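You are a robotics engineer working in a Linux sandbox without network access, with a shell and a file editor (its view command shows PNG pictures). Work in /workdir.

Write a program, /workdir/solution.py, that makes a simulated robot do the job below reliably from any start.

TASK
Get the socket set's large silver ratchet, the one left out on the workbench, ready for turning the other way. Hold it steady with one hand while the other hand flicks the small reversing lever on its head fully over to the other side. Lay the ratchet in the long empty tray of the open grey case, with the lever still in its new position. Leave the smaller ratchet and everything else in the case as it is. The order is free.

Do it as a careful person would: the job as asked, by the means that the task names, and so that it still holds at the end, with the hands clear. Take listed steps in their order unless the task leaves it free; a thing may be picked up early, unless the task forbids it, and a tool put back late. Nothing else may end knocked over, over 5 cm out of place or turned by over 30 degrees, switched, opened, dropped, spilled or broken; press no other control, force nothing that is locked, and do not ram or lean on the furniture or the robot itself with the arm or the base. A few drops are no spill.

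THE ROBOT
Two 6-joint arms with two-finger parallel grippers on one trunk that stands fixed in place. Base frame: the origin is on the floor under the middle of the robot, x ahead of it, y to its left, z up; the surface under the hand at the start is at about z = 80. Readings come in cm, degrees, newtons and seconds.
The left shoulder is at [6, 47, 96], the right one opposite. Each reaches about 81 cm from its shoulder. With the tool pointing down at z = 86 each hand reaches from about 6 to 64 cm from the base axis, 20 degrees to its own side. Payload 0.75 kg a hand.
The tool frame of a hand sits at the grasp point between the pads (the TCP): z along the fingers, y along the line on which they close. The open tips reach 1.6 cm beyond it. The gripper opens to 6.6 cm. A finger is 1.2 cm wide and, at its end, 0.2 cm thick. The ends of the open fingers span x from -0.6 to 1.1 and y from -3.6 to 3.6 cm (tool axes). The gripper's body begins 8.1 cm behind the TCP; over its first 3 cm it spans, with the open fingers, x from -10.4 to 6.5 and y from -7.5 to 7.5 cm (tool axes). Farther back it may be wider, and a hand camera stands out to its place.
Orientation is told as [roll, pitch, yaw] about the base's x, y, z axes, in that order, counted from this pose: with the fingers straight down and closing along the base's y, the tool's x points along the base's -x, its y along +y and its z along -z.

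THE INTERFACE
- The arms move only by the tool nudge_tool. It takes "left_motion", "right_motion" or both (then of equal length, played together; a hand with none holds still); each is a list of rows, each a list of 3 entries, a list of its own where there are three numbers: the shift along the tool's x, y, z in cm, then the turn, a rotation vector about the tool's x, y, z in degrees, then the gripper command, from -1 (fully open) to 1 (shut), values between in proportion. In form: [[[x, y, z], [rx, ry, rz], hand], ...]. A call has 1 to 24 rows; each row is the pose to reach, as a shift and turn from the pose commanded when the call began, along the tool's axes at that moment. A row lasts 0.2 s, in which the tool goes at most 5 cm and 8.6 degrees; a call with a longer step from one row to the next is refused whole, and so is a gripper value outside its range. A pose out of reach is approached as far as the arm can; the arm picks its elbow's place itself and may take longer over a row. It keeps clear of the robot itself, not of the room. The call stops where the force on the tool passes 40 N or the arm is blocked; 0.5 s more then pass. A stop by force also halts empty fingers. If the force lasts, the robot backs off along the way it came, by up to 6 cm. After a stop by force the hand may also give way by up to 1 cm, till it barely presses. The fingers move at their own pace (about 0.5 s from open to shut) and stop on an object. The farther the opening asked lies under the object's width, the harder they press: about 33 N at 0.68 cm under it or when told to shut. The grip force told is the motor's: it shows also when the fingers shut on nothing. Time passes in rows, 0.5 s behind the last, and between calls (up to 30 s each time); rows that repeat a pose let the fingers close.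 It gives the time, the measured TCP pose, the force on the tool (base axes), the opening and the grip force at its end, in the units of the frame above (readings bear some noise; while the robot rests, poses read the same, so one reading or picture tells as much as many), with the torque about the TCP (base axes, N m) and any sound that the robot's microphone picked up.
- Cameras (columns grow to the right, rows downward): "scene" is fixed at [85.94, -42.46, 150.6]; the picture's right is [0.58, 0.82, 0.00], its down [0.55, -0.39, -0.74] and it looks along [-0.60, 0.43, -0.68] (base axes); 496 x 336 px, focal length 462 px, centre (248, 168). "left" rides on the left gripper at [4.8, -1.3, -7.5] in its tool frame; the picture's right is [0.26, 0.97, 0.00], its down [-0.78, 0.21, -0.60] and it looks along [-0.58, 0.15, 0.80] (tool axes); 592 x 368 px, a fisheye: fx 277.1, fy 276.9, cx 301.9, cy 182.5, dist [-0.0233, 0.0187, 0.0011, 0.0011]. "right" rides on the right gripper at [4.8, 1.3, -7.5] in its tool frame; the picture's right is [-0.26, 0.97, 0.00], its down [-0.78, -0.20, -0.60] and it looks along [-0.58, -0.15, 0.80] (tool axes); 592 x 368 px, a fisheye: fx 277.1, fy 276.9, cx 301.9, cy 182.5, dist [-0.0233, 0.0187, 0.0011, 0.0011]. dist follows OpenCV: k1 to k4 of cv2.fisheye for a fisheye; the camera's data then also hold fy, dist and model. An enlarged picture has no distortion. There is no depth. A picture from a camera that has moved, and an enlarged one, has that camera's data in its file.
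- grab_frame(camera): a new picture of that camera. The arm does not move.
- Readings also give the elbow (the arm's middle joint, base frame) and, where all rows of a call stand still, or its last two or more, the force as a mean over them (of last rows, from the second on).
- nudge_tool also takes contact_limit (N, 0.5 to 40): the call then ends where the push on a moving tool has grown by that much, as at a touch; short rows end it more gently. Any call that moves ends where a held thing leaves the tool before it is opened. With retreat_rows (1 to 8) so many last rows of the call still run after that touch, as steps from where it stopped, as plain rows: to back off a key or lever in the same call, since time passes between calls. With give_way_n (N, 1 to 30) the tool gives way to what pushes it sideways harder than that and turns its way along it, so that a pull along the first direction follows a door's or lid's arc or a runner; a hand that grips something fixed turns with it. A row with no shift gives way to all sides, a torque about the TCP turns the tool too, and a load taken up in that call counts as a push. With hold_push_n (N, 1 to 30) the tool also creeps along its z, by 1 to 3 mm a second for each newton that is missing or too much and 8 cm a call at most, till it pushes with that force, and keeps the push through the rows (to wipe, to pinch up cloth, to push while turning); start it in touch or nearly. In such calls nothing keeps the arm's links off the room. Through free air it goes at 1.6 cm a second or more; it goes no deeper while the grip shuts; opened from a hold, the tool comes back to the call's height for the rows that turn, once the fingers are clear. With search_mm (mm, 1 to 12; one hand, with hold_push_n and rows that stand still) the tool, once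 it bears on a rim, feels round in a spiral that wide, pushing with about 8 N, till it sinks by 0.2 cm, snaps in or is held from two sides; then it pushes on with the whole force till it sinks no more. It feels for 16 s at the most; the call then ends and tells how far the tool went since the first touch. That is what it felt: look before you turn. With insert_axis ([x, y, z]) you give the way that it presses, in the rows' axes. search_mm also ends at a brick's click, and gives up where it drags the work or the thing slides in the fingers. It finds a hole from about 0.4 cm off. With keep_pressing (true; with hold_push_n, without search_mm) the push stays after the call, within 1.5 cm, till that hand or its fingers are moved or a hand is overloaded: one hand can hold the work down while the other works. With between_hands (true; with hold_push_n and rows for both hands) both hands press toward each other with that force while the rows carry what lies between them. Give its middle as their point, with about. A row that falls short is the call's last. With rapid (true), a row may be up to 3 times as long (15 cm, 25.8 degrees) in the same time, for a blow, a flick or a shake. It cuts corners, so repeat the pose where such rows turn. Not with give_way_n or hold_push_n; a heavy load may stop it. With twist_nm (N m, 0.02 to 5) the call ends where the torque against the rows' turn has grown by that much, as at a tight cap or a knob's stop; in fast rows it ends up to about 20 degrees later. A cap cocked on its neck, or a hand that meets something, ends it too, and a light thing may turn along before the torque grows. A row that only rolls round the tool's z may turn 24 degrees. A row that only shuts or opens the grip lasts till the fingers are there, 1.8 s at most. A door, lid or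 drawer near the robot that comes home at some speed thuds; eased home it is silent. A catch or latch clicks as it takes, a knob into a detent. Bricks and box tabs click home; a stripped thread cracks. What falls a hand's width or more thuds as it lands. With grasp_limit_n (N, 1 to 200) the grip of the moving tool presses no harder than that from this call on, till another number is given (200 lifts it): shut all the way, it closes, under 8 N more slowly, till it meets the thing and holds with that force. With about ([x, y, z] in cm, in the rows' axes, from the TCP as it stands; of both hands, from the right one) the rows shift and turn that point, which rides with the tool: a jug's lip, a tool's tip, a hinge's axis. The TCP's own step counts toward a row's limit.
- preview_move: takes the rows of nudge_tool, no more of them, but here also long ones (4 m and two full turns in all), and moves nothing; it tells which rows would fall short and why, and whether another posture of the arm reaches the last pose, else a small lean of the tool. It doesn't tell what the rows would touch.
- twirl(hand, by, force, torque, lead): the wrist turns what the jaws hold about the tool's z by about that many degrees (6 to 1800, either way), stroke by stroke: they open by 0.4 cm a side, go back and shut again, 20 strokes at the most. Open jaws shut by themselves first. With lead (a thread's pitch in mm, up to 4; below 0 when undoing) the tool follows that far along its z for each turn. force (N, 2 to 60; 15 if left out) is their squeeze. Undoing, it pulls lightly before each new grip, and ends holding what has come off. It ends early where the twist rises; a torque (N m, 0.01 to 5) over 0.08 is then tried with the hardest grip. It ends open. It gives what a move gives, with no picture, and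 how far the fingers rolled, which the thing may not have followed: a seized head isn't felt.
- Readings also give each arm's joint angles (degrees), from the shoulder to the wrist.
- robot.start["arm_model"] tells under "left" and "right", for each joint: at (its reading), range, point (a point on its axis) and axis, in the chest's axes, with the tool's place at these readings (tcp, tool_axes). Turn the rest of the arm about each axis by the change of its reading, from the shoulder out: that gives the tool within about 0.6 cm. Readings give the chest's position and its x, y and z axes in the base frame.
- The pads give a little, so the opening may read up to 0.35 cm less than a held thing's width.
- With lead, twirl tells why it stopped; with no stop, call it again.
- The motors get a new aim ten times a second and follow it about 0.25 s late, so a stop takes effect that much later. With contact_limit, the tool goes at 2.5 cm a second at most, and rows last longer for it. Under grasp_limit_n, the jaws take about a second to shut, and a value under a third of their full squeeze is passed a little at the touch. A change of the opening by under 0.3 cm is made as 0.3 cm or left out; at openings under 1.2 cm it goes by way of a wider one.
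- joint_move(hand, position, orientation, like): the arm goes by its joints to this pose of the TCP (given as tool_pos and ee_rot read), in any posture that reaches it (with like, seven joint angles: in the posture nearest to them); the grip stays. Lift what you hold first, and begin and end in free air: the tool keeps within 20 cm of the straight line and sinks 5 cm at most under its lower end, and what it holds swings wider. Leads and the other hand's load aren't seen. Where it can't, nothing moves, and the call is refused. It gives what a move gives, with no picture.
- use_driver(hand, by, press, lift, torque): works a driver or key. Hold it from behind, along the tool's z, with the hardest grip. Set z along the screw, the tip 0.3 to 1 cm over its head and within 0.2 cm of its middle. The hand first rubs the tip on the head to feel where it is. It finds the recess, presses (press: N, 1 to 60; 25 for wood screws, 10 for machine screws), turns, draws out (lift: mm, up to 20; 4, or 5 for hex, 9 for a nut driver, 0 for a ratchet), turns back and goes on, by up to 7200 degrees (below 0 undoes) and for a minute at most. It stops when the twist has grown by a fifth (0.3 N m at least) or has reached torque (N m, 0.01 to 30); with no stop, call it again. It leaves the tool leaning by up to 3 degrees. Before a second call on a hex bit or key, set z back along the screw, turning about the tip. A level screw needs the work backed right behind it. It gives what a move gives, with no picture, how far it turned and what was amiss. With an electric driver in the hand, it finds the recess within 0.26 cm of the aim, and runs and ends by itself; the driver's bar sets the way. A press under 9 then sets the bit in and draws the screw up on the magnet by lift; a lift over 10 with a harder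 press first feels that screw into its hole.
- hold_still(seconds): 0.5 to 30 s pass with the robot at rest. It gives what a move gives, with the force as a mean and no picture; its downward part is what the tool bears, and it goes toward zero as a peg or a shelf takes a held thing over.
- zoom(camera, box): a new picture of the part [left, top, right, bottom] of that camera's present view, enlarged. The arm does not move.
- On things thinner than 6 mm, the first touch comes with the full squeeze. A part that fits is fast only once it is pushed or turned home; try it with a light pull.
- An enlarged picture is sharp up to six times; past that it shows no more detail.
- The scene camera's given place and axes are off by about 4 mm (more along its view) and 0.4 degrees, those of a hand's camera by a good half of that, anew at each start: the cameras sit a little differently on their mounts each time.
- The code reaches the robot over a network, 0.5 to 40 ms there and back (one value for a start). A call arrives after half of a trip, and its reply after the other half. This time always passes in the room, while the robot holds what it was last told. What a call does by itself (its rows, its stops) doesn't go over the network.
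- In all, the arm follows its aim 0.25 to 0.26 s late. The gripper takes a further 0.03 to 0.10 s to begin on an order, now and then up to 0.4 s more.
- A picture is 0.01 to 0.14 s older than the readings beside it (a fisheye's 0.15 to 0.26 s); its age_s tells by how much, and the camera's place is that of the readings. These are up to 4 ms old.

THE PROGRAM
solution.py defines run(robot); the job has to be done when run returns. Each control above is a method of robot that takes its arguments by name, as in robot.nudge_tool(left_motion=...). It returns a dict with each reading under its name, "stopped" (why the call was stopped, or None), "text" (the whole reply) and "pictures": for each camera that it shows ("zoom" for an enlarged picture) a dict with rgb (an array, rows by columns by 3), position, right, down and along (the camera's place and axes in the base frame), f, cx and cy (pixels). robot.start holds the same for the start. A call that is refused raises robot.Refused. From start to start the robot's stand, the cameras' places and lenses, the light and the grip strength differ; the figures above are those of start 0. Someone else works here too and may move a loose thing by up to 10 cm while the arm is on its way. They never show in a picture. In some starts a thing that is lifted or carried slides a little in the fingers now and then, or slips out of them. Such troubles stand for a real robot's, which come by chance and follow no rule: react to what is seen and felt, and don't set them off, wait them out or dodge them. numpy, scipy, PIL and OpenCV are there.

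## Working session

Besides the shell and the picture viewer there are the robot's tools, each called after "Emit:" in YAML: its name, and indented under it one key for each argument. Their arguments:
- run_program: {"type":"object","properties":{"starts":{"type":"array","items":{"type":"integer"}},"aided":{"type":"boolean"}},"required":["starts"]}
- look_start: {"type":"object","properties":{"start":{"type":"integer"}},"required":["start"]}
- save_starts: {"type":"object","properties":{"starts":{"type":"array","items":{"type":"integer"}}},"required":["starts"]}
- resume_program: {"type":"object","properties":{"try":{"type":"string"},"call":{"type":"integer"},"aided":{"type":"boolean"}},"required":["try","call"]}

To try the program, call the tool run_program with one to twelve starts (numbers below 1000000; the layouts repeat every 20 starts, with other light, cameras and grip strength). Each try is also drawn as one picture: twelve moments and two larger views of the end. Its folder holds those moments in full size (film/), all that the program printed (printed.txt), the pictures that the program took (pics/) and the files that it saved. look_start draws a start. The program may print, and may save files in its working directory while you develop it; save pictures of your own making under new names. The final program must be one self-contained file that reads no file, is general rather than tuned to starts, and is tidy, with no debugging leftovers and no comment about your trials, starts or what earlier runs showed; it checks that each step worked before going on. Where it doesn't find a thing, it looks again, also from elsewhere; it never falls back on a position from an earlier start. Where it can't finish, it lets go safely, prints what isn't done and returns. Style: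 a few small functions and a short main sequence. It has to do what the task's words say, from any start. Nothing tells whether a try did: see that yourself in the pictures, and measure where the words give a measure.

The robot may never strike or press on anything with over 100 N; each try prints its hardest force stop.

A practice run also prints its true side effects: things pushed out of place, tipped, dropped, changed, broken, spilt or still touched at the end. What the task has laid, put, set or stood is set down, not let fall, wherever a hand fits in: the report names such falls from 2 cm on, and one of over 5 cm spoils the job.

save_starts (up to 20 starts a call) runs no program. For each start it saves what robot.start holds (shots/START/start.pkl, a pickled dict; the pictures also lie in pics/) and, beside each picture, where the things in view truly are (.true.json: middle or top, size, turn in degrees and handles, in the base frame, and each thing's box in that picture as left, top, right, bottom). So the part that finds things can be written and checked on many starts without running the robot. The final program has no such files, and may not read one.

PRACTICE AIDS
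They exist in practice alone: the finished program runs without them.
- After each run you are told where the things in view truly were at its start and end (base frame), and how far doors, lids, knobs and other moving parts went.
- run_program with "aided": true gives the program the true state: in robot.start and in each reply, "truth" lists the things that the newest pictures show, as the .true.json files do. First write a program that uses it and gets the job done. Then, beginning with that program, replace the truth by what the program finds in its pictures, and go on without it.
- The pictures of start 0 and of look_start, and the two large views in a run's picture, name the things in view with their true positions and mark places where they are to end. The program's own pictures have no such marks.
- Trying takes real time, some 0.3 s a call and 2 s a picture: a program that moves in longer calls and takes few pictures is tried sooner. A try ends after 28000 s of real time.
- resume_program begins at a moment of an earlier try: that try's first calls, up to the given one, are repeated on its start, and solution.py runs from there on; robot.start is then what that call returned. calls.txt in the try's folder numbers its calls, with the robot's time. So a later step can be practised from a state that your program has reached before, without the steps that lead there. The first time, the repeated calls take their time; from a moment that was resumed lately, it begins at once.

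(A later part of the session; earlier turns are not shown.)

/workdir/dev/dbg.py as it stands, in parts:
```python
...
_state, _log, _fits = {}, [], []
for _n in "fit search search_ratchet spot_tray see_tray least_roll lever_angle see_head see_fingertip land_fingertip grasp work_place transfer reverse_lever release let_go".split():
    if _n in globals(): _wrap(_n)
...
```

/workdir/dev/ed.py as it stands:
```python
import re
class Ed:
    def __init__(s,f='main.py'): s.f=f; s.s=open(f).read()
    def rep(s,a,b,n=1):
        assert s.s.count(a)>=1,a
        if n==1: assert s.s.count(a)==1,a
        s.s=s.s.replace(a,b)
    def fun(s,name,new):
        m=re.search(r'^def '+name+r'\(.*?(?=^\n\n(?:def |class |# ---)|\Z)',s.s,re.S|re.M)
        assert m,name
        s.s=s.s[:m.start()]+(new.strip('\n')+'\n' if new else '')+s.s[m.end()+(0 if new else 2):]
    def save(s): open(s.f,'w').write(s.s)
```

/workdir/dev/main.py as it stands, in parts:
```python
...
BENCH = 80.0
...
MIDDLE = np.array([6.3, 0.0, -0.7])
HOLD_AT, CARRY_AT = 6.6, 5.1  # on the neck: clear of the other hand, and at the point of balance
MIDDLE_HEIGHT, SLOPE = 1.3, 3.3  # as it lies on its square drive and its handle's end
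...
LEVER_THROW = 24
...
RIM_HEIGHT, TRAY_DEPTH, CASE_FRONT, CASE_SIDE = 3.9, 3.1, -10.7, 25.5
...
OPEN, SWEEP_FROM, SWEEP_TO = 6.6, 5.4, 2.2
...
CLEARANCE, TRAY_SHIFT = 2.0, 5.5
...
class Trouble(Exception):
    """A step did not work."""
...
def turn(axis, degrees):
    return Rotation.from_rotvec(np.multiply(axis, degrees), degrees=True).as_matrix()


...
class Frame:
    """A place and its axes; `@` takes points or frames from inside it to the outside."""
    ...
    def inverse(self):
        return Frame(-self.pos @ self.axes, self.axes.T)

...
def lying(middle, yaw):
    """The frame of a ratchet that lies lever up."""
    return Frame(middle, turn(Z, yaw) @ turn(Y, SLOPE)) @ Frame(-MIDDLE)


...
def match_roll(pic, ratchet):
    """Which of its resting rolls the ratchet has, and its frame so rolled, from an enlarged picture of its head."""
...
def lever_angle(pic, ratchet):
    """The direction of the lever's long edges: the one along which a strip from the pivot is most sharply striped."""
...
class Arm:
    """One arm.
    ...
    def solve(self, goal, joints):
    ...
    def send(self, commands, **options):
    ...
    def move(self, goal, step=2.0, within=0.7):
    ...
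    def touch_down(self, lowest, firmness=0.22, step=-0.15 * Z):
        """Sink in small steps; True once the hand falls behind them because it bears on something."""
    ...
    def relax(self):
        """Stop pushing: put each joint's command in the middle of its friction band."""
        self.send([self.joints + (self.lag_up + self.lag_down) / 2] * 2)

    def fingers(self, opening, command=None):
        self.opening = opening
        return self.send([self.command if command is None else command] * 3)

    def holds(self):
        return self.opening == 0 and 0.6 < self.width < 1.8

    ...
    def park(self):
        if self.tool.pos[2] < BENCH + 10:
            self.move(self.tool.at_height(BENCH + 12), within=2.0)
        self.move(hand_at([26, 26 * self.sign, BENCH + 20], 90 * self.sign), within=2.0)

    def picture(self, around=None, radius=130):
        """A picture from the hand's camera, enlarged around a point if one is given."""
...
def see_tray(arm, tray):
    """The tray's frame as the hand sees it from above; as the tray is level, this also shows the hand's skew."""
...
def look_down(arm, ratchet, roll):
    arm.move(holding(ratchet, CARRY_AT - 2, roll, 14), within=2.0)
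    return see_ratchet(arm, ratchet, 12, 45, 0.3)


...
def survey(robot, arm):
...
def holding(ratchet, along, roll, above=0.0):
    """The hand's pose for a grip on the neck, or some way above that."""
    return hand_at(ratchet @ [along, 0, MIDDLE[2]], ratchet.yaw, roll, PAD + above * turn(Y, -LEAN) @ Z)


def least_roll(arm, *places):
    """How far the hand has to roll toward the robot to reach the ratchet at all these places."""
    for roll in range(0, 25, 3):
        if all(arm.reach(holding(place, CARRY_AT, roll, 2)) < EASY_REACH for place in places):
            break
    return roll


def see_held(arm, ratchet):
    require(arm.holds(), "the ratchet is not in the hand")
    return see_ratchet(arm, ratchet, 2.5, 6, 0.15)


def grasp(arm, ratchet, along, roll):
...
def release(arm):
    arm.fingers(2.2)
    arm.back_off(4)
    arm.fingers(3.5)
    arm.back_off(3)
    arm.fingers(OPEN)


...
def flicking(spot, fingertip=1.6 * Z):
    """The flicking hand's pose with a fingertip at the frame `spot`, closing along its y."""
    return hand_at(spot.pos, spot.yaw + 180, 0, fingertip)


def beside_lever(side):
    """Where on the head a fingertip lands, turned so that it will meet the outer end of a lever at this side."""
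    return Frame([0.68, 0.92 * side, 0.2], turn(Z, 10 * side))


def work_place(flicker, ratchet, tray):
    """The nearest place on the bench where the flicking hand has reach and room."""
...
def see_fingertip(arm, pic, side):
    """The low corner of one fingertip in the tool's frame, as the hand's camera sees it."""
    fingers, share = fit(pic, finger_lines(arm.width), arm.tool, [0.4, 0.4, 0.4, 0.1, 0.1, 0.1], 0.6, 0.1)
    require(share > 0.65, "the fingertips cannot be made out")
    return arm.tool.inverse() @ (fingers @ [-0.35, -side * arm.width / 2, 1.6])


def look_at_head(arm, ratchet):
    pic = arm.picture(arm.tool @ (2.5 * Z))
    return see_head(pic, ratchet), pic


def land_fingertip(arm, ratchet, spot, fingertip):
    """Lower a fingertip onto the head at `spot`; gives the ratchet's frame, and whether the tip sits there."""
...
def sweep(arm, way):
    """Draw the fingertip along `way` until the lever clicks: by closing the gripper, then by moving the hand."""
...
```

```bash
cd /workdir/dev; cat > e8.py <<'E'
from ed import Ed
e=Ed()
e.rep('''def require(condition, trouble):''','''class Lever:
    """The side at which the lever was first seen, and whether it was over at the other when last seen."""

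    side, over = 0, False

    def note(self, angle):
        self.side = self.side or np.sign(angle)
        self.over = -self.side * angle >= LEVER_THROW - 6


def require(condition, trouble):''')
e.fun('transfer','''
def transfer(arm, ratchet, goal, tray, rolls):
    """Pick the ratchet up, carry it clear of bench and case, and lay it down at `goal`.

    `rolls` are the hand's roll as it picks up and as it lays down.
    """
    over_case = any((tray.inverse() @ place @ MIDDLE)[1] > CASE_FRONT - 3 for place in (ratchet, goal))
    height = (tray.pos[2] if over_case else BENCH) + MIDDLE_HEIGHT + CLEARANCE
    ratchet = grasp(arm, ratchet, CARRY_AT, rolls[0])
    grip = ratchet.inverse() @ arm.tool
    for place, roll in zip((ratchet, goal), rolls):
        above = (height - (place @ MIDDLE)[2]) / np.cos(np.radians(roll))
        arm.move(holding(place, CARRY_AT, roll, above), 1.2, within=0.5)
        grip = see_held(arm, arm.tool @ grip.inverse()).inverse() @ arm.tool
    arm.move(holding(goal, CARRY_AT, roll, 1.0 + abs(roll) / 50), 0.6, within=0.4)
    require(arm.touch_down(holding(goal, CARRY_AT, roll).pos[2] - 2.5, 0.35), "the ratchet did not come to rest")
    require(arm.holds(), "the ratchet slipped out of the hand")
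    arm.relax()
    release(arm)
    return look_down(arm, goal, least_roll(arm, goal))
''')
e.rep("min(y, CASE_FRONT - 10)","min(y, CASE_FRONT - 12)")
e.fun('look_at_lever','''
def look_at_lever(arm, ratchet, lever):
    """Note the lever's position from above the head; gives the ratchet's frame and the picture."""
    arm.fingers(SWEEP_FROM)
    arm.move(flicking(ratchet) + 5 * Z)
    ratchet, pic = look_at_head(arm, ratchet)
    lever.note(lever_angle(pic, ratchet))
    return ratchet, pic
''')
e.fun('is_over','')
e.fun('reverse_lever','''
def check_lever(arm, ratchet, lever):
    """Look again, with the holding hand's camera, whether the lever has stayed over."""
    pic = arm.picture(ratchet.pos, 60)
    roll, ratchet = match_roll(pic, ratchet)
    try:
        require(abs(roll) < 60, "the lever is out of sight")
        lever.note(lever_angle(pic, ratchet))
    except Trouble as trouble:
        print(f"As the ratchet lies now, {trouble}; it was over when last seen.")
''')
e.fun('lay_in_tray','''
def bring_to_hands(holder, flicker, ratchet, tray):
    """Get the ratchet to lie lever up where both hands reach it."""
    for _ in range(5):
        place = work_place(flicker, ratchet, tray)
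        if np.linalg.norm(place.pos - ratchet.pos) > 3 or abs(place.yaw - ratchet.yaw) > 12:
            rolls = [least_roll(holder, ratchet, place)] * 2
        else:
            roll, _ = match_roll(holder.picture(ratchet.pos, 60), ratchet)
            if roll == 0:
                return ratchet
            require(abs(roll) <= 90, "the ratchet lies upside down")
            rolls = np.sign(roll) * np.array([RIGHTING_ROLL, -RIGHTING_ROLL])
        ratchet = transfer(holder, ratchet, place, tray, rolls)
    raise Trouble("the ratchet does not come to lie lever up")


def reverse_lever(holder, flicker, ratchet, lever):
    held = grasp(holder, ratchet, HOLD_AT, 0)
    ratchet, pic = look_at_lever(flicker, held, lever)
    spot, fingertip, sweeps = beside_lever(lever.side), see_fingertip(flicker, pic, lever.side), 0
    while not lever.over:
        sweeps += 1
        require(sweeps <= 5, "the lever did not go over")
        require(holder.holds(), "the ratchet is not in the hand")
        ratchet, landed = land_fingertip(flicker, ratchet, spot, fingertip)
        if landed:
            sweep(flicker, (ratchet @ spot).axes @ (-lever.side * Y))
        flicker.move(flicker.tool + 3 * Z, 1.0, within=1.0)
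        ratchet, _ = look_at_lever(flicker, ratchet, lever)
    flicker.park()
    release(holder)
    return held


def in_tray(ratchet, tray):
    ends = tray.inverse() @ ratchet @ [(-3.9, 0, 0), (16.4, 0, 0)]
    return (np.abs(ends[:, :2]) < [19, 4.5]).all() and (ends[:, 2] < 0.5).all()


def lay_in_tray(arm, ratchet, tray, lever):
    tray = see_tray(arm, tray)
    goal = lying(tray @ [TRAY_SHIFT, 0, MIDDLE_HEIGHT - TRAY_DEPTH], tray.yaw)
    roll = least_roll(arm, ratchet, goal)
    ratchet = transfer(arm, look_down(arm, ratchet, roll), goal, tray, (roll, roll))
    require(in_tray(ratchet, tray), "the ratchet is not in the tray")
    check_lever(arm, ratchet, lever)
    require(lever.over, "the lever has not stayed over")
''')
e.fun('do_job','''
def do_job(robot, holder, flicker, lever):
    tray, ratchet = survey(robot, holder)
    if lever.over:
        check_lever(holder, ratchet, lever)
    if not lever.over:
        ratchet = bring_to_hands(holder, flicker, ratchet, tray)
        ratchet = reverse_lever(holder, flicker, ratchet, lever)
    if not in_tray(ratchet, tray):
        lay_in_tray(holder, ratchet, tray, lever)
''')
e.rep('''Arm(robot, "left"), {}''','''Arm(robot, "left"), Lever()''')
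e.rep('''if lever.get("over") else''','''if lever.over else''')
e.rep('''LEAN = 30''','''RIGHTING_ROLL = 23  # to either side, for rolling the ratchet from one resting roll to the next
LEAN = 30''')
e.rep("def send(self, commands, **options):","def send(self, commands):")
e.rep('''rows}, **options)''','''rows})''')
e.save()
E
python e8.py; sed -i 's/"fit search search_ratchet/"match_roll fit search search_ratchet/' dbg.py; python -c "import main"; python -m pyflakes main.py 2>&1 | head; awk 'length>120{print FILENAME": "FNR": "length}' main.py; cat main.py dbg.py > ../solution.py; sed -n '/^def check_lever/,/^def bring/p' main.py
```

```text
python3.13: No module named pyflakes
main.py: 358: 122
def check_lever(arm, ratchet, lever):
    """Look again, with the holding hand's camera, whether the lever has stayed over."""
    pic = arm.picture(ratchet.pos, 60)
    roll, ratchet = match_roll(pic, ratchet)
    try:
        require(abs(roll) < 60, "the lever is out of sight")
        lever.note(lever_angle(pic, ratchet))
    except Trouble as trouble:
        print(f"As the ratchet lies now, {trouble}; it was over when last seen.")


# ---------------------------------------------------------------- the job

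def bring_to_hands(holder, flicker, ratchet, tray):
```

```bash
cd /workdir/dev; cat > e9.py <<'E'
from ed import Ed
e=Ed()
e.rep('''            ahead = self.solve(Frame(start.pos + share * (goal.pos - start.pos), turn(swing, share) @ start.axes), joints)
''','''            waypoint = Frame(start.pos + share * (goal.pos - start.pos), turn(swing, share) @ start.axes)
            ahead = self.solve(waypoint, joints)
''')
e.save()
E
python e9.py; cat main.py dbg.py > ../solution.py
```

```text
(no output)
```

Emit:
run_program:
  starts: [41,46,61,66]
  aided: true

```text
start 41: the program ran to its end; ended at 209 s after 178 calls; force stops 0; side effects: none; picture: runs/021_start41/film.png
truly, at the start (base frame, cm): large ratchet middle [44.5, -19.4, 81.3], turned -80.0 degrees; large ratchet reversing lever middle [43.3, -13.5, 82.5], turned to -24.0 degrees (shut -24.0, open 24.0); case parts tray top [66.9, -15.0, 80.8], turned -90.0 degrees; large ratchet release button middle [43.0, -11.2, 82.6], slid to -0.0 (shut 0.0, open 0.2); quarter drive socket middle [61.4, 7.0, 82.6], turned 98.0 degrees; quarter drive socket middle [61.4, -36.8, 82.6], turned -21.0 degrees; quarter drive socket middle [62.8, 7.0, 82.6], turned -9.0 degrees; bench parts drawer middle [46.7, 7.2, 67.6], slid to 0.0 (shut 0.0, open 33.0); quarter drive socket middle [62.9, -36.8, 82.6], turned -173.0 degrees; quarter drive socket middle [64.2, 7.0, 82.6], turned 36.0 degrees; quarter drive socket middle [64.4, -36.8, 82.6], turned 159.0 degrees; quarter drive socket middle [65.7, 7.0, 82.6], turned -105.0 degrees; quarter drive socket middle [65.9, -36.8, 82.6], turned -12.0 degrees; flange nut middle [66.0, 13.2, 82.3], turned -90.0 degrees; quarter drive socket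 middle [67.4, 7.0, 82.6], turned 90.0 degrees; wide stud washer middle [66.0, 13.2, 81.9], turned -90.0 degrees
truly, at the end (base frame, cm): large ratchet middle [67.1, -20.5, 82.1], turned -89.0 degrees; large ratchet reversing lever middle [67.0, -14.4, 83.3], turned to 24.0 degrees (shut -24.0, open 24.0); case parts tray top [66.9, -15.0, 80.8], turned -90.0 degrees; quarter drive socket middle [61.4, -36.8, 82.6], turned -21.0 degrees; quarter drive socket middle [62.9, -36.8, 82.6], turned -173.0 degrees; bench parts drawer middle [46.7, 7.2, 67.6], slid to 0.0 (shut 0.0, open 33.0); quarter drive socket middle [64.4, -36.8, 82.6], turned 159.0 degrees; quarter drive socket middle [61.4, 7.0, 82.6], turned 98.0 degrees
truly, parts that move: large ratchet reversing lever turns from -24 (shut) to 24 (open) degrees: -24 at the start, -24 to 24 on the way, 24 at the end; large ratchet release button slides from 0 (shut) to 2 (open) mm: -0 at the start, -0 to -0 on the way, -0 at the end; bench parts drawer slides from 0 (shut) to 330 (open) mm: 0 at the start, 0 to 0 on the way, 0 at the end; small ratchet reversing lever turns from -24 (shut) to 24 (open) degrees: -24 at the start, -24 to -24 on the way, -24 at the end
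Done: the lever is reversed and the ratchet lies in the tray.

start 46: the program ran to its end; ended at 304 s after 266 calls; force stops 0; side effects: none; picture: runs/021_start46/film.png
truly, at the start (base frame, cm): large ratchet middle [44.5, -19.4, 81.3], turned -80.0 degrees; large ratchet reversing lever middle [43.3, -13.5, 82.5], turned to -24.0 degrees (shut -24.0, open 24.0); case parts tray top [66.9, -15.0, 80.8], turned -90.0 degrees; large ratchet release button middle [43.0, -11.2, 82.6], slid to -0.0 (shut 0.0, open 0.2); quarter drive socket middle [61.4, 7.0, 82.6], turned 98.0 degrees; quarter drive socket middle [62.8, 7.0, 82.6], turned -9.0 degrees; quarter drive socket middle [64.2, 7.0, 82.6], turned 36.0 degrees; quarter drive socket middle [65.7, 7.0, 82.6], turned -105.0 degrees; quarter drive socket middle [67.4, 7.0, 82.6], turned 90.0 degrees; quarter drive socket middle [61.4, -36.8, 82.6], turned -21.0 degrees; flange nut middle [66.0, 13.2, 82.3], turned -90.0 degrees; quarter drive socket middle [62.9, -36.8, 82.6], turned -173.0 degrees; quarter drive socket middle [69.1, 7.0, 82.6], turned 88.0 degrees; quarter drive socket middle [64.4, -36.8, 82.6], turned 159.0 degrees; quarter drive socket middle [65.9, -36.8, 82.6], turned -12.0 degrees; quarter drive socket middle [71.0, 7.0, 82.6], turned 89.0 degrees
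truly, at the end (base frame, cm): large ratchet middle [66.9, -20.8, 82.1], turned -89.0 degrees; large ratchet reversing lever middle [66.9, -14.8, 83.3], turned to 24.0 degrees (shut -24.0, open 24.0); case parts tray top [66.9, -15.0, 80.8], turned -90.0 degrees; bench parts drawer middle [46.7, 7.2, 67.6], slid to 0.0 (shut 0.0, open 33.0); quarter drive socket middle [61.4, 7.0, 82.6], turned 98.0 degrees
truly, parts that move: large ratchet reversing lever turns from -24 (shut) to 24 (open) degrees: -24 at the start, -24 to 24 on the way, 24 at the end; large ratchet release button slides from 0 (shut) to 2 (open) mm: -0 at the start, -0 to -0 on the way, -0 at the end; small ratchet reversing lever turns from -24 (shut) to 24 (open) degrees: -24 at the start, -24 to -24 on the way, -24 at the end; small ratchet release button slides from 0 (shut) to 2 (open) mm: -0 at the start, -0 to -0 on the way, -0 at the end; bench parts drawer slides from 0 (shut) to 330 (open) mm: 0 at the start, 0 to 0 on the way, 0 at the end
A step failed: the ratchet has slipped out of the hand
Done: the lever is reversed and the ratchet lies in the tray.

start 61: the program ran to its end; ended at 262 s after 219 calls; force stops 0; side effects: none; picture: runs/021_start61/film.png
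truly, at the start (base frame, cm): large ratchet middle [44.5, -19.4, 81.3], turned -80.0 degrees; large ratchet reversing lever middle [43.3, -13.5, 82.5], turned to -24.0 degrees (shut -24.0, open 24.0); case parts tray top [66.9, -15.0, 80.8], turned -90.0 degrees; large ratchet release button middle [43.0, -11.1, 82.6], slid to -0.0 (shut 0.0, open 0.2); quarter drive socket middle [61.4, 7.0, 82.6], turned 98.0 degrees; quarter drive socket middle [61.4, -36.8, 82.6], turned -21.0 degrees; quarter drive socket middle [62.8, 7.0, 82.6], turned -9.0 degrees; quarter drive socket middle [62.9, -36.8, 82.6], turned -173.0 degrees; quarter drive socket middle [64.2, 7.0, 82.6], turned 36.0 degrees; quarter drive socket middle [64.4, -36.8, 82.6], turned 159.0 degrees; quarter drive socket middle [65.9, -36.8, 82.6], turned -12.0 degrees; quarter drive socket middle [65.7, 7.0, 82.6], turned -105.0 degrees; flange nut middle [66.0, 13.2, 82.3], turned -90.0 degrees; quarter drive socket middle [67.5, -36.8, 82.6], turned 81.0 degrees; quarter drive socket middle [67.3, 7.0, 82.6], turned 90.0 degrees; quarter drive socket middle [69.2, -36.8, 82.6], turned 153.0 degrees
truly, at the end (base frame, cm): large ratchet middle [66.2, -20.4, 82.0], turned -88.0 degrees; large ratchet reversing lever middle [65.5, -14.4, 82.8], turned to 24.0 degrees (shut -24.0, open 24.0); case parts tray top [66.9, -15.0, 80.8], turned -90.0 degrees; quarter drive socket middle [61.4, -36.8, 82.6], turned -21.0 degrees; quarter drive socket middle [62.9, -36.8, 82.6], turned -173.0 degrees; bench parts drawer middle [46.7, 7.2, 67.6], slid to 0.0 (shut 0.0, open 33.0); quarter drive socket middle [64.4, -36.8, 82.6], turned 159.0 degrees; quarter drive socket middle [61.4, 7.0, 82.6],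 turned 98.0 degrees; quarter drive socket middle [62.8, 7.0, 82.6], turned -9.0 degrees
truly, parts that move: large ratchet reversing lever turns from -24 (shut) to 24 (open) degrees: -24 at the start, -24 to 24 on the way, 24 at the end; large ratchet release button slides from 0 (shut) to 2 (open) mm: -0 at the start, -0 to -0 on the way, -0 at the end; small ratchet reversing lever turns from -24 (shut) to 24 (open) degrees: -24 at the start, -24 to -24 on the way, -24 at the end; small ratchet release button slides from 0 (shut) to 2 (open) mm: -0 at the start, -0 to -0 on the way, -0 at the end; large ratchet square drive turns from 0 (shut) to 360 (open) degrees: 3.1 at the start, 3.1 to 3.1 on the way, 3.1 at the end; bench parts drawer slides from 0 (shut) to 330 (open) mm: 0 at the start, 0 to 0 on the way, 0 at the end
A step failed: the ratchet has slipped out of the hand
Done: the lever is reversed and the ratchet lies in the tray.

start 66: the program ran to its end; ended at 209 s after 173 calls; force stops 0; side effects: none; picture: runs/021_start66/film.png
truly, at the start (base frame, cm): large ratchet middle [44.5, -19.4, 81.3], turned -80.0 degrees; large ratchet reversing lever middle [43.3, -13.5, 82.5], turned to -24.0 degrees (shut -24.0, open 24.0); case parts tray top [66.9, -15.0, 80.8], turned -90.0 degrees; large ratchet release button middle [43.0, -11.2, 82.6], slid to -0.0 (shut 0.0, open 0.2); quarter drive socket middle [61.4, -36.8, 82.6], turned -21.0 degrees; quarter drive socket middle [62.9, -36.8, 82.6], turned -173.0 degrees; quarter drive socket middle [64.4, -36.8, 82.6], turned 159.0 degrees; quarter drive socket middle [65.9, -36.8, 82.6], turned -12.0 degrees; quarter drive socket middle [67.5, -36.8, 82.6], turned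 81.0 degrees; quarter drive socket middle [69.2, -36.8, 82.6], turned 153.0 degrees; quarter drive socket middle [61.4, 7.0, 82.6], turned 98.0 degrees; quarter drive socket middle [71.0, -36.8, 82.6], turned 87.0 degrees; quarter drive socket middle [62.8, 7.0, 82.6], turned -9.0 degrees; quarter drive socket middle [72.9, -36.8, 82.6], turned -115.0 degrees; bench parts drawer middle [46.7, 7.2, 67.6], slid to 0.0 (shut 0.0, open 33.0); quarter drive socket middle [64.2, 7.0, 82.6], turned 36.0 degrees
truly, at the end (base frame, cm): large ratchet middle [66.9, -20.9, 82.1], turned -90.0 degrees; large ratchet reversing lever middle [66.9, -14.9, 83.3], turned to 24.0 degrees (shut -24.0, open 24.0); case parts tray top [66.9, -15.0, 80.8], turned -90.0 degrees; bench parts drawer middle [46.7, 7.2, 67.6], slid to 0.0 (shut 0.0, open 33.0); quarter drive socket middle [61.4, 7.0, 82.6], turned 98.0 degrees
truly, parts that move: large ratchet reversing lever turns from -24 (shut) to 24 (open) degrees: -24 at the start, -24 to 24 on the way, 24 at the end; large ratchet release button slides from 0 (shut) to 2 (open) mm: -0 at the start, -0 to -0 on the way, -0 at the end; bench parts drawer slides from 0 (shut) to 330 (open) mm: 0 at the start, 0 to 0 on the way, 0 at the end; small ratchet reversing lever turns from -24 (shut) to 24 (open) degrees: -24 at the start, -24 to -24 on the way, -24 at the end; small ratchet release button slides from 0 (shut) to 2 (open) mm: -0 at the start, -0 to -0 on the way, -0 at the end
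Done: the lever is reversed and the ratchet lies in the tray.
```

```bash
cd /workdir/runs; for r in 021_start41 021_start46 021_start61 021_start66; do echo == $r; grep -n "TRUE ratchet\|TROUBLE\|!!\|match_roll\|lever_angle" $r/notes.txt | cut -c1-130 ; done
```

```text
== 021_start41
9:  8 TRUE ratchet [44.5, -19.4, 81.3] -80.0 3 [80.0, 82.7]
46: 32 TRUE ratchet [44.6, -19.4, 81.3] -80.0 3 [80.0, 82.7]
53: 35 TRUE ratchet [44.8, -19.3, 83.6] -81.0 3 [82.3, 85.0]
60: 39 TRUE ratchet [44.5, -9.2, 83.2] -80.0 3 [81.9, 84.5]
91: 65 TRUE ratchet [44.5, -9.2, 81.3] -80.0 3 [80.0, 82.7]
97: 66 match_roll 0 <[43.79 -2.56 82.73] yaw -79.8 n [ 0.01 -0.06]> 
118: 86 TRUE ratchet [44.7, -9.2, 81.3] -79.0 3 [80.0, 82.7]
130: 89 lever_angle -24 
165:107 !! None [('heard', 'click')]
172:114 TRUE ratchet [44.7, -9.2, 81.3] -80.0 3 [80.0, 82.7]
179:114 lever_angle 24 
216:143 TRUE ratchet [44.3, -9.3, 81.4] -78.0 6 [79.8, 82.9]
223:146 TRUE ratchet [42.4, -9.4, 87.3] -75.0 6 [85.8, 88.8]
231:151 TRUE ratchet [65.4, -20.6, 87.3] -88.0 6 [85.8, 88.8]
259:174 TRUE ratchet [67.1, -20.5, 82.1] -89.0 3 [80.7, 83.5]
264:175 match_roll 0 <[ 67.25 -14.11  83.57] yaw -89.2 n [-0.   -0.05]> 
265:175 lever_angle 24 
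== 021_start46
9:  8 TRUE ratchet [44.5, -19.4, 81.3] -80.0 3 [80.0, 82.7]
49: 35 TRUE ratchet [44.7, -19.4, 81.3] -80.0 4 [79.9, 82.8]
55: 36 transfer TROUBLE the ratchet has slipped out of the hand
56: 37 !! stopped in row 1 (right hand): the held thing left the tool; the commanded pose is now the measured one []
71: 48 TRUE ratchet [46.2, -20.5, 81.2] -89.0 46 [79.0, 83.4]
106: 71 TRUE ratchet [46.2, -20.5, 81.2] -88.0 46 [79.0, 83.4]
113: 74 TRUE ratchet [46.2, -20.6, 83.8] -86.0 46 [81.6, 86.0]
118: 76 TRUE ratchet [44.3, -10.4, 83.5] -79.0 46 [81.3, 85.7]
145: 98 TRUE ratchet [44.0, -10.4, 81.2] -79.0 46 [79.0, 83.4]
151: 99 match_roll -46 <[43.08 -3.36 82.21] yaw -80.0 n [0.72 0.08]> 
172:119 TRUE ratchet [44.4, -10.3, 81.2] -80.0 45 [79.0, 83.4]
178:121 TRUE ratchet [45.5, -10.4, 83.4] -81.0 44 [81.4, 85.4]
184:124 TRUE ratchet [43.0, -10.2, 82.9] -78.0 9 [81.1, 84.8]
207:142 TRUE ratchet [43.8, -9.5, 81.3] -81.0 3 [80.0, 82.7]
213:143 match_roll 0 <[42.62 -2.44 82.36] yaw -80.9 n [ 0.01 -0.06]> 
234:163 TRUE ratchet [44.0, -9.4, 81.3] -81.0 4 [79.9, 82.8]
246:166 lever_angle -24 
263:172 TRUE ratchet [44.0, -9.5, 81.3] -81.0 4 [79.9, 82.8]
287:181 lever_angle -24 
317:196 !! None [('heard', 'click')]
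324:203 TRUE ratchet [44.1, -9.6, 81.4] -83.0 5 [79.9, 82.8]
331:203 lever_angle 24 
343:213 TRUE ratchet [44.0, -9.6, 81.3] -82.0 3 [80.0, 82.7]
376:236 TRUE ratchet [42.2, -10.2, 87.3] -82.0 4 [85.9, 88.7]
382:239 TRUE ratchet [65.5, -20.9, 86.8] -89.0 4 [85.4, 88.3]
410:262 TRUE ratchet [66.9, -20.8, 82.1] -89.0 3 [80.7, 83.5]
415:263 match_roll 0 <[ 66.65 -13.86  83.29] yaw -89.9 n [ 0.   -0.06]> 
416:263 lever_angle 24 
== 021_start61
9:  8 TRUE ratchet [44.5, -19.4, 81.3] -80.0 3 [80.0, 82.7]
48: 34 TRUE ratchet [44.4, -19.4, 81.3] -80.0 3 [80.0, 82.7]
55: 37 TRUE ratchet [44.0, -19.6, 83.6] -79.0 3 [82.3, 84.9]
60: 39 TRUE ratchet [44.2, -9.8, 83.2] -80.0 2 [82.0, 84.3]
90: 64 TRUE ratchet [44.8, -9.0, 81.3] -80.0 3 [80.0, 82.7]
96: 65 match_roll 0 <[43.46 -2.43 82.52] yaw -80.2 n [ 0.01 -0.06]> 
116: 84 TRUE ratchet [44.4, -9.1, 81.4] -80.0 4 [79.9, 82.8]
123: 87 TRUE ratchet [44.5, -9.2, 81.4] -80.0 4 [80.0, 82.8]
130: 87 lever_angle -24 
164:106 !! None [('heard', 'click')]
171:113 TRUE ratchet [44.7, -9.3, 81.4] -81.0 3 [80.0, 82.8]
178:113 lever_angle 24 
189:122 TRUE ratchet [44.7, -9.3, 81.3] -80.0 3 [80.0, 82.7]
216:142 TRUE ratchet [44.6, -9.3, 81.3] -80.0 3 [80.0, 82.7]
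221:143 !! stopped in row 6 (right hand): the held thing left the tool; the commanded pose is now the measured one []
223:143 transfer TROUBLE the ratchet has slipped out of the hand
236:153 TRUE ratchet [50.7, -9.3, 81.2] -94.0 46 [79.0, 83.4]
250:158 match_roll 46 <[49.97 -2.55 82.19] yaw -92.4 n [-0.72 -0.01]> 
251:158 lever_angle 22 
282:184 TRUE ratchet [50.4, -9.3, 81.2] -94.0 46 [79.0, 83.4]
289:187 TRUE ratchet [48.4, -9.1, 86.8] -94.0 45 [84.7, 88.9]
297:192 TRUE ratchet [65.1, -20.6, 86.5] -90.0 36 [84.4, 88.5]
325:215 TRUE ratchet [66.2, -20.4, 82.0] -88.0 46 [79.8, 84.2]
330:216 match_roll 46 <[ 64.91 -14.1   83.02] yaw -88.7 n [-0.72 -0.06]> 
331:216 lever_angle 26 
== 021_start66
9:  8 TRUE ratchet [44.5, -19.4, 81.3] -80.0 3 [80.0, 82.7]
53: 37 TRUE ratchet [44.4, -19.3, 84.1] -77.0 3 [82.8, 85.5]
58: 39 TRUE ratchet [44.6, -9.5, 83.9] -80.0 4 [82.7, 85.0]
86: 62 TRUE ratchet [44.7, -9.4, 81.3] -80.0 3 [80.0, 82.7]
92: 63 match_roll 0 <[43.54 -2.38 82.26] yaw -80.6 n [ 0.01 -0.06]> 
114: 84 TRUE ratchet [44.7, -9.3, 81.3] -80.0 3 [80.0, 82.7]
126: 87 lever_angle -24 
149: 97 TRUE ratchet [44.7, -9.4, 81.3] -80.0 3 [80.0, 82.7]
160:102 !! None [('heard', 'click')]
167:109 TRUE ratchet [44.8, -9.4, 81.3] -80.0 3 [80.0, 82.7]
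173:109 lever_angle 24 
184:118 TRUE ratchet [44.7, -9.4, 81.3] -80.0 3 [80.0, 82.7]
217:141 TRUE ratchet [42.3, -10.2, 87.1] -79.0 3 [85.7, 88.5]
225:146 TRUE ratchet [65.3, -21.1, 86.7] -89.0 3 [85.4, 88.1]
253:169 TRUE ratchet [66.9, -20.9, 82.1] -90.0 3 [80.7, 83.5]
258:170 match_roll 0 <[ 66.81 -14.11  83.15] yaw -90.6 n [-0.   -0.06]> 
259:170 lever_angle 24 
```

```bash
cd /workdir/runs; for r in 017_start22 018_start22; do echo == $r; tail -75 $r/notes.txt | grep -v "search_ratchet\|TRUE case" | cut -c1-170 | tail -58 | head -50; done
```

```text
== 017_start22
 68     right at [32.88 -3.03 93.96] miss [0.06 0.08 0.03] lag [-0.03 -1.58  0.68  0.62 -0.42 -0.51] F [10.0, 13.7, -1.2] w 6.6
 69 fit <[38.89  1.8  81.4 ] yaw -82.0 n [ 0.01 -0.05]> 0.95 
 69 least_roll 24 
 70     right at [35.69 -4.35 89.47] miss [-0.12 -0.1   0.28] lag [-0.09  0.66  0.14  0.41 -0.08 -0.21] F [-3.1, -4.4, 2.4] w 6.6
 71 fit <[38.78  1.93 81.39] yaw -81.8 n [ 0.01 -0.05]> 0.98 
 72     right at [37.37 -4.06 84.39] miss [-0.37 -0.21 -0.21] lag [-0.29  0.89 -0.57  0.81 -0.03 -0.93] F [-9.3, -8.8, 4.8] w 6.6
 73 fit <[38.75  2.   81.53] yaw -81.7 n [ 0.01 -0.05]> 0.98 
 74     right fingers 3.0 3.0 0.1 [37.49 -3.98 84.47] [-9.4, -9.6, 2.2]
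 75     right at [39.05 -3.61 81.99] miss [ 0.09 -0.03  0.09] lag [-0.12  0.85 -0.22  1.47 -0.55 -1.71] F [-10.3, -9.5, 8.5] w 3.01
 76     right fingers 2.0 2.01 0.0 [39.18 -3.57 81.9 ] [-7.1, -6.5, 5.9]
 77     right at [39.19 -3.54 81.79] miss [0.01 0.03 0.04] lag [ 0.03  0.69 -0.08  0.65 -0.5  -0.79] F [-8.1, -7.2, 7.2] w 2.01
 78     right at [39.23 -3.51 81.79] miss [0.04 0.03 0.15] lag [ 0.02  0.84 -0.05  0.92 -0.5  -1.2 ] F [-7.8, -10.1, 7.8] w 2.01
 79     right at [39.27 -3.46 81.8 ] miss [0.04 0.05 0.16] lag [ 0.03  0.98 -0.01  0.76 -0.48 -1.04] F [-5.9, -7.5, 7.9] w 2.01
 80     right at [39.32 -3.41 81.81] miss [0.05 0.05 0.16] lag [ 0.04  1.11  0.04  0.61 -0.48 -0.88] F [-5.5, -6.5, 9.7] w 2.01
 80 touch right True [39.32 -3.41 81.81] lowest 80.18
 82     right fingers 0 1.13 33.1 [39.49 -3.25 81.97] [2.7, 2.7, -0.6]
 84 TRUE ratchet [40.2, -4.3, 81.5] -81.0 14 [79.7, 83.2]
 84 TRUE lever [39.4, 1.9, 82.5] [0.24, -0.02, 0.97] 24.0
 84 fit <[39.18  1.91 81.52] yaw -77.7 n [ 0.01 -0.06]> 0.95 
 84 grasp <[39.18  1.91 81.52] yaw -77.7 n [ 0.01 -0.06]> 
 85     right at [37.78 -4.29 86.35] miss [ 0.23 -0.15 -0.66] lag [ 0.05 -2.06  0.11  0.81  0.19 -0.53] F [11.0, 12.3, -11.1] w 1.13
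 86     right at [37.53 -4.15 86.81] miss [-0.02 -0.01 -0.2 ] lag [ 0.13 -2.31  0.1  -0.02  0.16  0.45] F [8.4, 9.9, -11.3] w 1.13
 87 TRUE ratchet [38.2, -5.1, 86.2] -76.0 16 [84.4, 88.0]
 87 TRUE lever [36.9, 1.0, 87.2] [0.28, 0.01, 0.96] 24.0
 87 fit <[36.82  1.62 86.16] yaw -75.4 n [ 0.02 -0.06]> 0.96 
 88     right at [59.21 -4.88 86.01] miss [-0.13 -0.03 -1.  ] lag [-0.05 -0.68  1.02 -0.02 -1.17  0.13] F [-25.2, -17.3, -1.5] w 1.13
 89     right at [59.46 -4.92 85.96] miss [ 0.12 -0.07 -1.05] lag [-0.01 -3.23  1.96  0.44 -1.46 -0.52] F [24.3, 16.4, -4.6] w 1.12
 90     right at [59.22 -4.88 86.41] miss [-0.12 -0.03 -0.6 ] lag [ 0.05 -3.71  1.89 -0.02 -1.52 -0.15] F [30.4, 19.9, -7.7] w 1.12
 91     right at [59.33 -4.94 86.83] miss [-0.01 -0.09 -0.18] lag [ 0.06 -3.71  1.58  0.14 -1.29  0.01] F [23.3, 14.1, -7.3] w 1.12
 92 TRUE ratchet [59.7, -5.9, 86.3] -89.0 16 [84.5, 88.2]
 92 TRUE lever [59.7, 0.3, 87.4] [0.27, -0.06, 0.96] 24.0
 92 fit <[59.92  0.83 86.06] yaw -87.6 n [ 0.   -0.06]> 0.94 
 93     right at [61.12 -4.79 82.71] miss [-0.08  0.06 -0.12] lag [-0.11 -0.74  1.07  0.2  -1.13 -0.45] F [-27.6, -16.8, -0.4] w 1.12
 94     right at [61.12 -4.8  82.65] miss [ 0.   -0.01  0.09] lag [-0.08 -0.52  1.11  0.14 -1.28 -0.32] F [-10.4, -6.4, 2.9] w 1.13
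 95     right at [61.14 -4.79 82.64] miss [0.02 0.01 0.14] lag [-0.07 -0.38  1.05  0.07 -1.24 -0.33] F [-16.1, -11.2, 3.3] w 1.12
 96     right at [61.21 -4.73 82.62] miss [0.07 0.06 0.13] lag [-0.09 -0.41  1.27  0.11 -1.2  -0.45] F [-11.1, -7.4, 4.0] w 1.12
 97     right at [61.24 -4.72 82.61] miss [0.03 0.01 0.14] lag [-0.08 -0.34  1.38  0.12 -1.31 -0.42] F [-17.5, -11.1, 4.7] w 1.12
 98     right at [61.28 -4.69 82.61] miss [0.04 0.03 0.15] lag [-0.07 -0.28  1.49  0.11 -1.34 -0.28] F [-1.1, 1.0, 4.4] w 1.12
 98 touch right True [61.28 -4.69 82.61] lowest 80.71
100     right fingers 2.2 2.2 0.1 [61.37 -4.73 82.66] [13.4, 9.4, 1.0]
101     right at [59.79 -6.62 84.93] miss [-0.15  0.12 -0.87] lag [-0.25 -2.7   1.14  0.13 -0.38 -0.6 ] F [26.3, 17.5, -4.4] w 2.22
102     right fingers 3.5 3.52 0.2 [59.75 -6.74 84.94] [17.0, 11.0, -5.9]
103     right at [58.66 -8.21 87.39] miss [-0.04  0.03  0.07] lag [-0.24 -2.46  0.89  0.01 -0.59 -0.27] F [24.0, 15.9, -3.6] w 3.52
104     right fingers 6.6 6.6 0.1 [58.68 -8.25 87.43] [21.3, 14.1, -3.5]
104 release None 
105     right at [56.01 -3.15 94.37] miss [ 0.09 -0.3  -0.45] lag [ 0.09 -0.7   0.26 -0.01 -0.34 -0.09] F [-12.1, -10.0, -5.3] w 6.6
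106 TRUE ratchet [62.4, -5.7, 82.0] -90.0 46 [79.8, 84.2]
106 TRUE lever [62.8, 0.6, 82.7] [0.72, -0.03, 0.69] 24.0
106 fit <[62.37  0.55 82.34] yaw -90.4 n [ 0.   -0.06]> 0.78 
106 transfer <[62.37  0.55 82.34] yaw -90.4 n [ 0.   -0.06]> 
== 018_start22
 69 fit <[38.84  2.01 81.45] yaw -82.2 n [ 0.01 -0.05]> 0.95 
 69 least_roll 24 
 70     right at [35.5  -4.08 89.62] miss [-0.24 -0.05  0.38] lag [-0.19  0.75  0.25  0.19 -0.18 -0.24] F [1.1, 1.7, 6.3] w 6.6
 71 fit <[38.8   2.22 81.38] yaw -82.5 n [ 0.   -0.04]> 0.98 
 72     right at [37.39 -3.89 84.27] miss [-0.3  -0.34 -0.37] lag [-0.22  0.82 -0.37  0.81 -0.44 -0.72] F [-8.9, -9.1, 5.2] w 6.6
 73 fit <[38.76  2.21 81.54] yaw -82.1 n [ 0.01 -0.05]> 0.98 
 74     right fingers 3.0 3.0 0.1 [37.5  -3.89 84.3 ] [-8.0, -10.0, 3.6]
 75     right at [38.39 -3.41 82.38] miss [0.01 0.05 0.01] lag [-0.24  0.72 -0.04  2.71 -0.7  -2.69] F [-6.3, -5.3, 6.1] w 3.0
 76     right fingers 2.0 2.0 0.0 [38.51 -3.43 82.39] [-4.7, -5.7, 3.4]
 77     right at [38.54 -3.35 82.28] miss [-0.05  0.07  0.06] lag [-0.2   0.74 -0.09  1.64 -0.43 -1.43] F [-4.2, -4.8, 6.1] w 2.0
 78     right at [38.59 -3.37 82.  ] miss [-0.03 -0.03 -0.11] lag [-0.17  0.65 -0.19  0.83 -0.35 -0.71] F [-9.0, -8.1, 6.3] w 2.0
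 79     right at [38.66 -3.35 81.91] miss [-0.01  0.01  0.08] lag [-0.18  0.75 -0.17  1.2  -0.44 -1.1 ] F [-7.7, -7.3, 7.1] w 2.0
 80     right at [38.71 -3.38 81.79] miss [-0.03 -0.04  0.05] lag [-0.2   0.9  -0.36  1.11 -0.3  -1.02] F [-7.0, -7.2, 6.6] w 2.0
 81     right at [38.82 -3.31 81.78] miss [0.03 0.06 0.16] lag [-0.15  1.03 -0.29  0.53 -0.43 -0.45] F [-10.7, -10.6, 10.3] w 2.01
 82     right at [38.87 -3.26 81.78] miss [-0.03  0.04  0.17] lag [-0.21  1.25 -0.39  0.34 -0.35 -0.29] F [-10.9, -11.7, 12.0] w 2.02
 82 touch right True [38.87 -3.26 81.78] lowest 80.29
 84     right fingers 0 1.13 32.8 [39.   -3.16 81.91] [0.2, 0.2, 0.5]
 86 TRUE ratchet [39.6, -4.2, 81.4] -81.0 3 [80.0, 82.8]
 86 TRUE lever [38.6, 2.0, 82.4] [0.0, -0.06, 1.0] 24.0
 86 fit <[38.74  2.43 81.52] yaw -81.4 n [ 0.01 -0.06]> 0.97 
 86 grasp <[38.74  2.43 81.52] yaw -81.4 n [ 0.01 -0.06]> 
 87     right at [36.87 -3.5  86.51] miss [ 0.18 -0.01 -0.52] lag [ 0.19 -2.09  0.15 -0.14  0.28  0.57] F [11.4, 13.9, -11.4] w 1.13
 88     right at [36.52 -3.67 86.69] miss [-0.17 -0.18 -0.34] lag [ 0.06 -2.27  0.18  1.71 -0.42 -1.26] F [3.2, 3.5, -12.8] w 1.13
 89 TRUE ratchet [37.0, -4.6, 86.1] -80.0 3 [84.9, 87.4]
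 89 TRUE lever [35.9, 1.6, 87.1] [0.03, -0.04, 1.0] 24.0
 89 fit <[36.11  1.84 86.14] yaw -80.2 n [ 0.01 -0.06]> 1.00 
 90     right at [59.22 -4.89 86.18] miss [-0.11 -0.04 -0.84] lag [-0.07 -0.31  0.16 -0.37 -0.6   0.57] F [-25.3, -18.0, -2.1] w 1.13
 91     right at [59.48 -4.85 86.75] miss [ 0.15  0.   -0.27] lag [ 0.18 -2.61  1.35  0.09 -1.35 -0.26] F [9.4, 5.3, -5.6] w 1.13
 92 TRUE ratchet [59.8, -5.8, 86.3] -89.0 4 [84.9, 87.7]
 92 TRUE lever [59.7, 0.5, 87.3] [0.02, -0.06, 1.0] 24.0
 92 fit <[60.02  0.7  86.08] yaw -88.8 n [ 0.   -0.07]> 0.99 
 93     right at [61.3  -4.78 82.86] miss [0.1  0.08 0.03] lag [-0.13 -0.26  0.05  0.43 -0.75 -0.55] F [-24.8, -15.0, 1.2] w 1.13
 94     right at [61.41 -4.66 82.7 ] miss [ 0.11  0.12 -0.01] lag [-0.13 -0.58  0.66  0.26 -0.77 -0.48] F [-24.9, -15.4, -0.2] w 1.13
 95     right at [61.4  -4.65 82.59] miss [-0.01  0.01  0.04] lag [-0.1  -0.47  0.76  0.11 -0.92 -0.21] F [-18.8, -12.1, 2.0] w 1.13
 96     right at [61.42 -4.64 82.59] miss [0.02 0.01 0.15] lag [-0.12 -0.33  0.76  0.21 -0.95 -0.33] F [-12.8, -8.8, 4.3] w 1.13
 97     right at [61.44 -4.63 82.59] miss [0.02 0.01 0.15] lag [-0.09 -0.26  0.89  0.13 -1.12 -0.33] F [-19.7, -11.5, 3.9] w 1.13
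 98     right at [61.52 -4.59 82.56] miss [0.08 0.04 0.12] lag [-0.08 -0.19  0.83 -0.01 -0.79 -0.11] F [1.4, -0.1, 4.7] w 1.13
 99     right at [61.54 -4.57 82.56] miss [0.02 0.02 0.15] lag [-0.06 -0.13  0.99 -0.07 -0.98 -0.15] F [-0.2, 1.0, 5.3] w 1.13
 99 touch right True [61.54 -4.57 82.56] lowest 80.72
101     right fingers 2.2 2.24 0.3 [61.77 -4.48 83.09] [9.1, 5.9, 0.9]
102     right at [60.12 -6.51 85.43] miss [-0.16  0.02 -0.76] lag [-0.09 -2.34  0.67 -0.16 -0.74 -0.24] F [25.2, 16.7, -4.8] w 2.23
103     right fingers 3.5 3.53 0.0 [60.13 -6.54 85.41] [25.2, 15.9, -4.8]
104     right at [58.99 -8.14 87.79] miss [-0.04 -0.06  0.05] lag [-0.09 -2.04  0.23 -0.07 -0.47 -0.07] F [23.3, 14.4, -4.4] w 3.53
105     right fingers 6.6 6.6 0.2 [59.08 -8.18 87.88] [20.4, 13.2, -3.5]
105 release None 
106     right at [56.13 -2.92 94.56] miss [ 0.22 -0.07 -0.26] lag [ 0.07 -0.64 -0.16  0.04  0.26 -0.04] F [-14.4, -11.4, -5.0] w 6.6
107 TRUE ratchet [62.7, -5.9, 82.0] -92.0 46 [79.8, 84.2]
107 TRUE lever [63.4, 0.4, 82.7] [0.72, -0.05, 0.69] 24.0
107 fit <[62.98  0.35 82.36] yaw -92.6 n [-0.   -0.05]> 0.76 
107 transfer <[62.98  0.35 82.36] yaw -92.6 n [-0.   -0.05]> 
```

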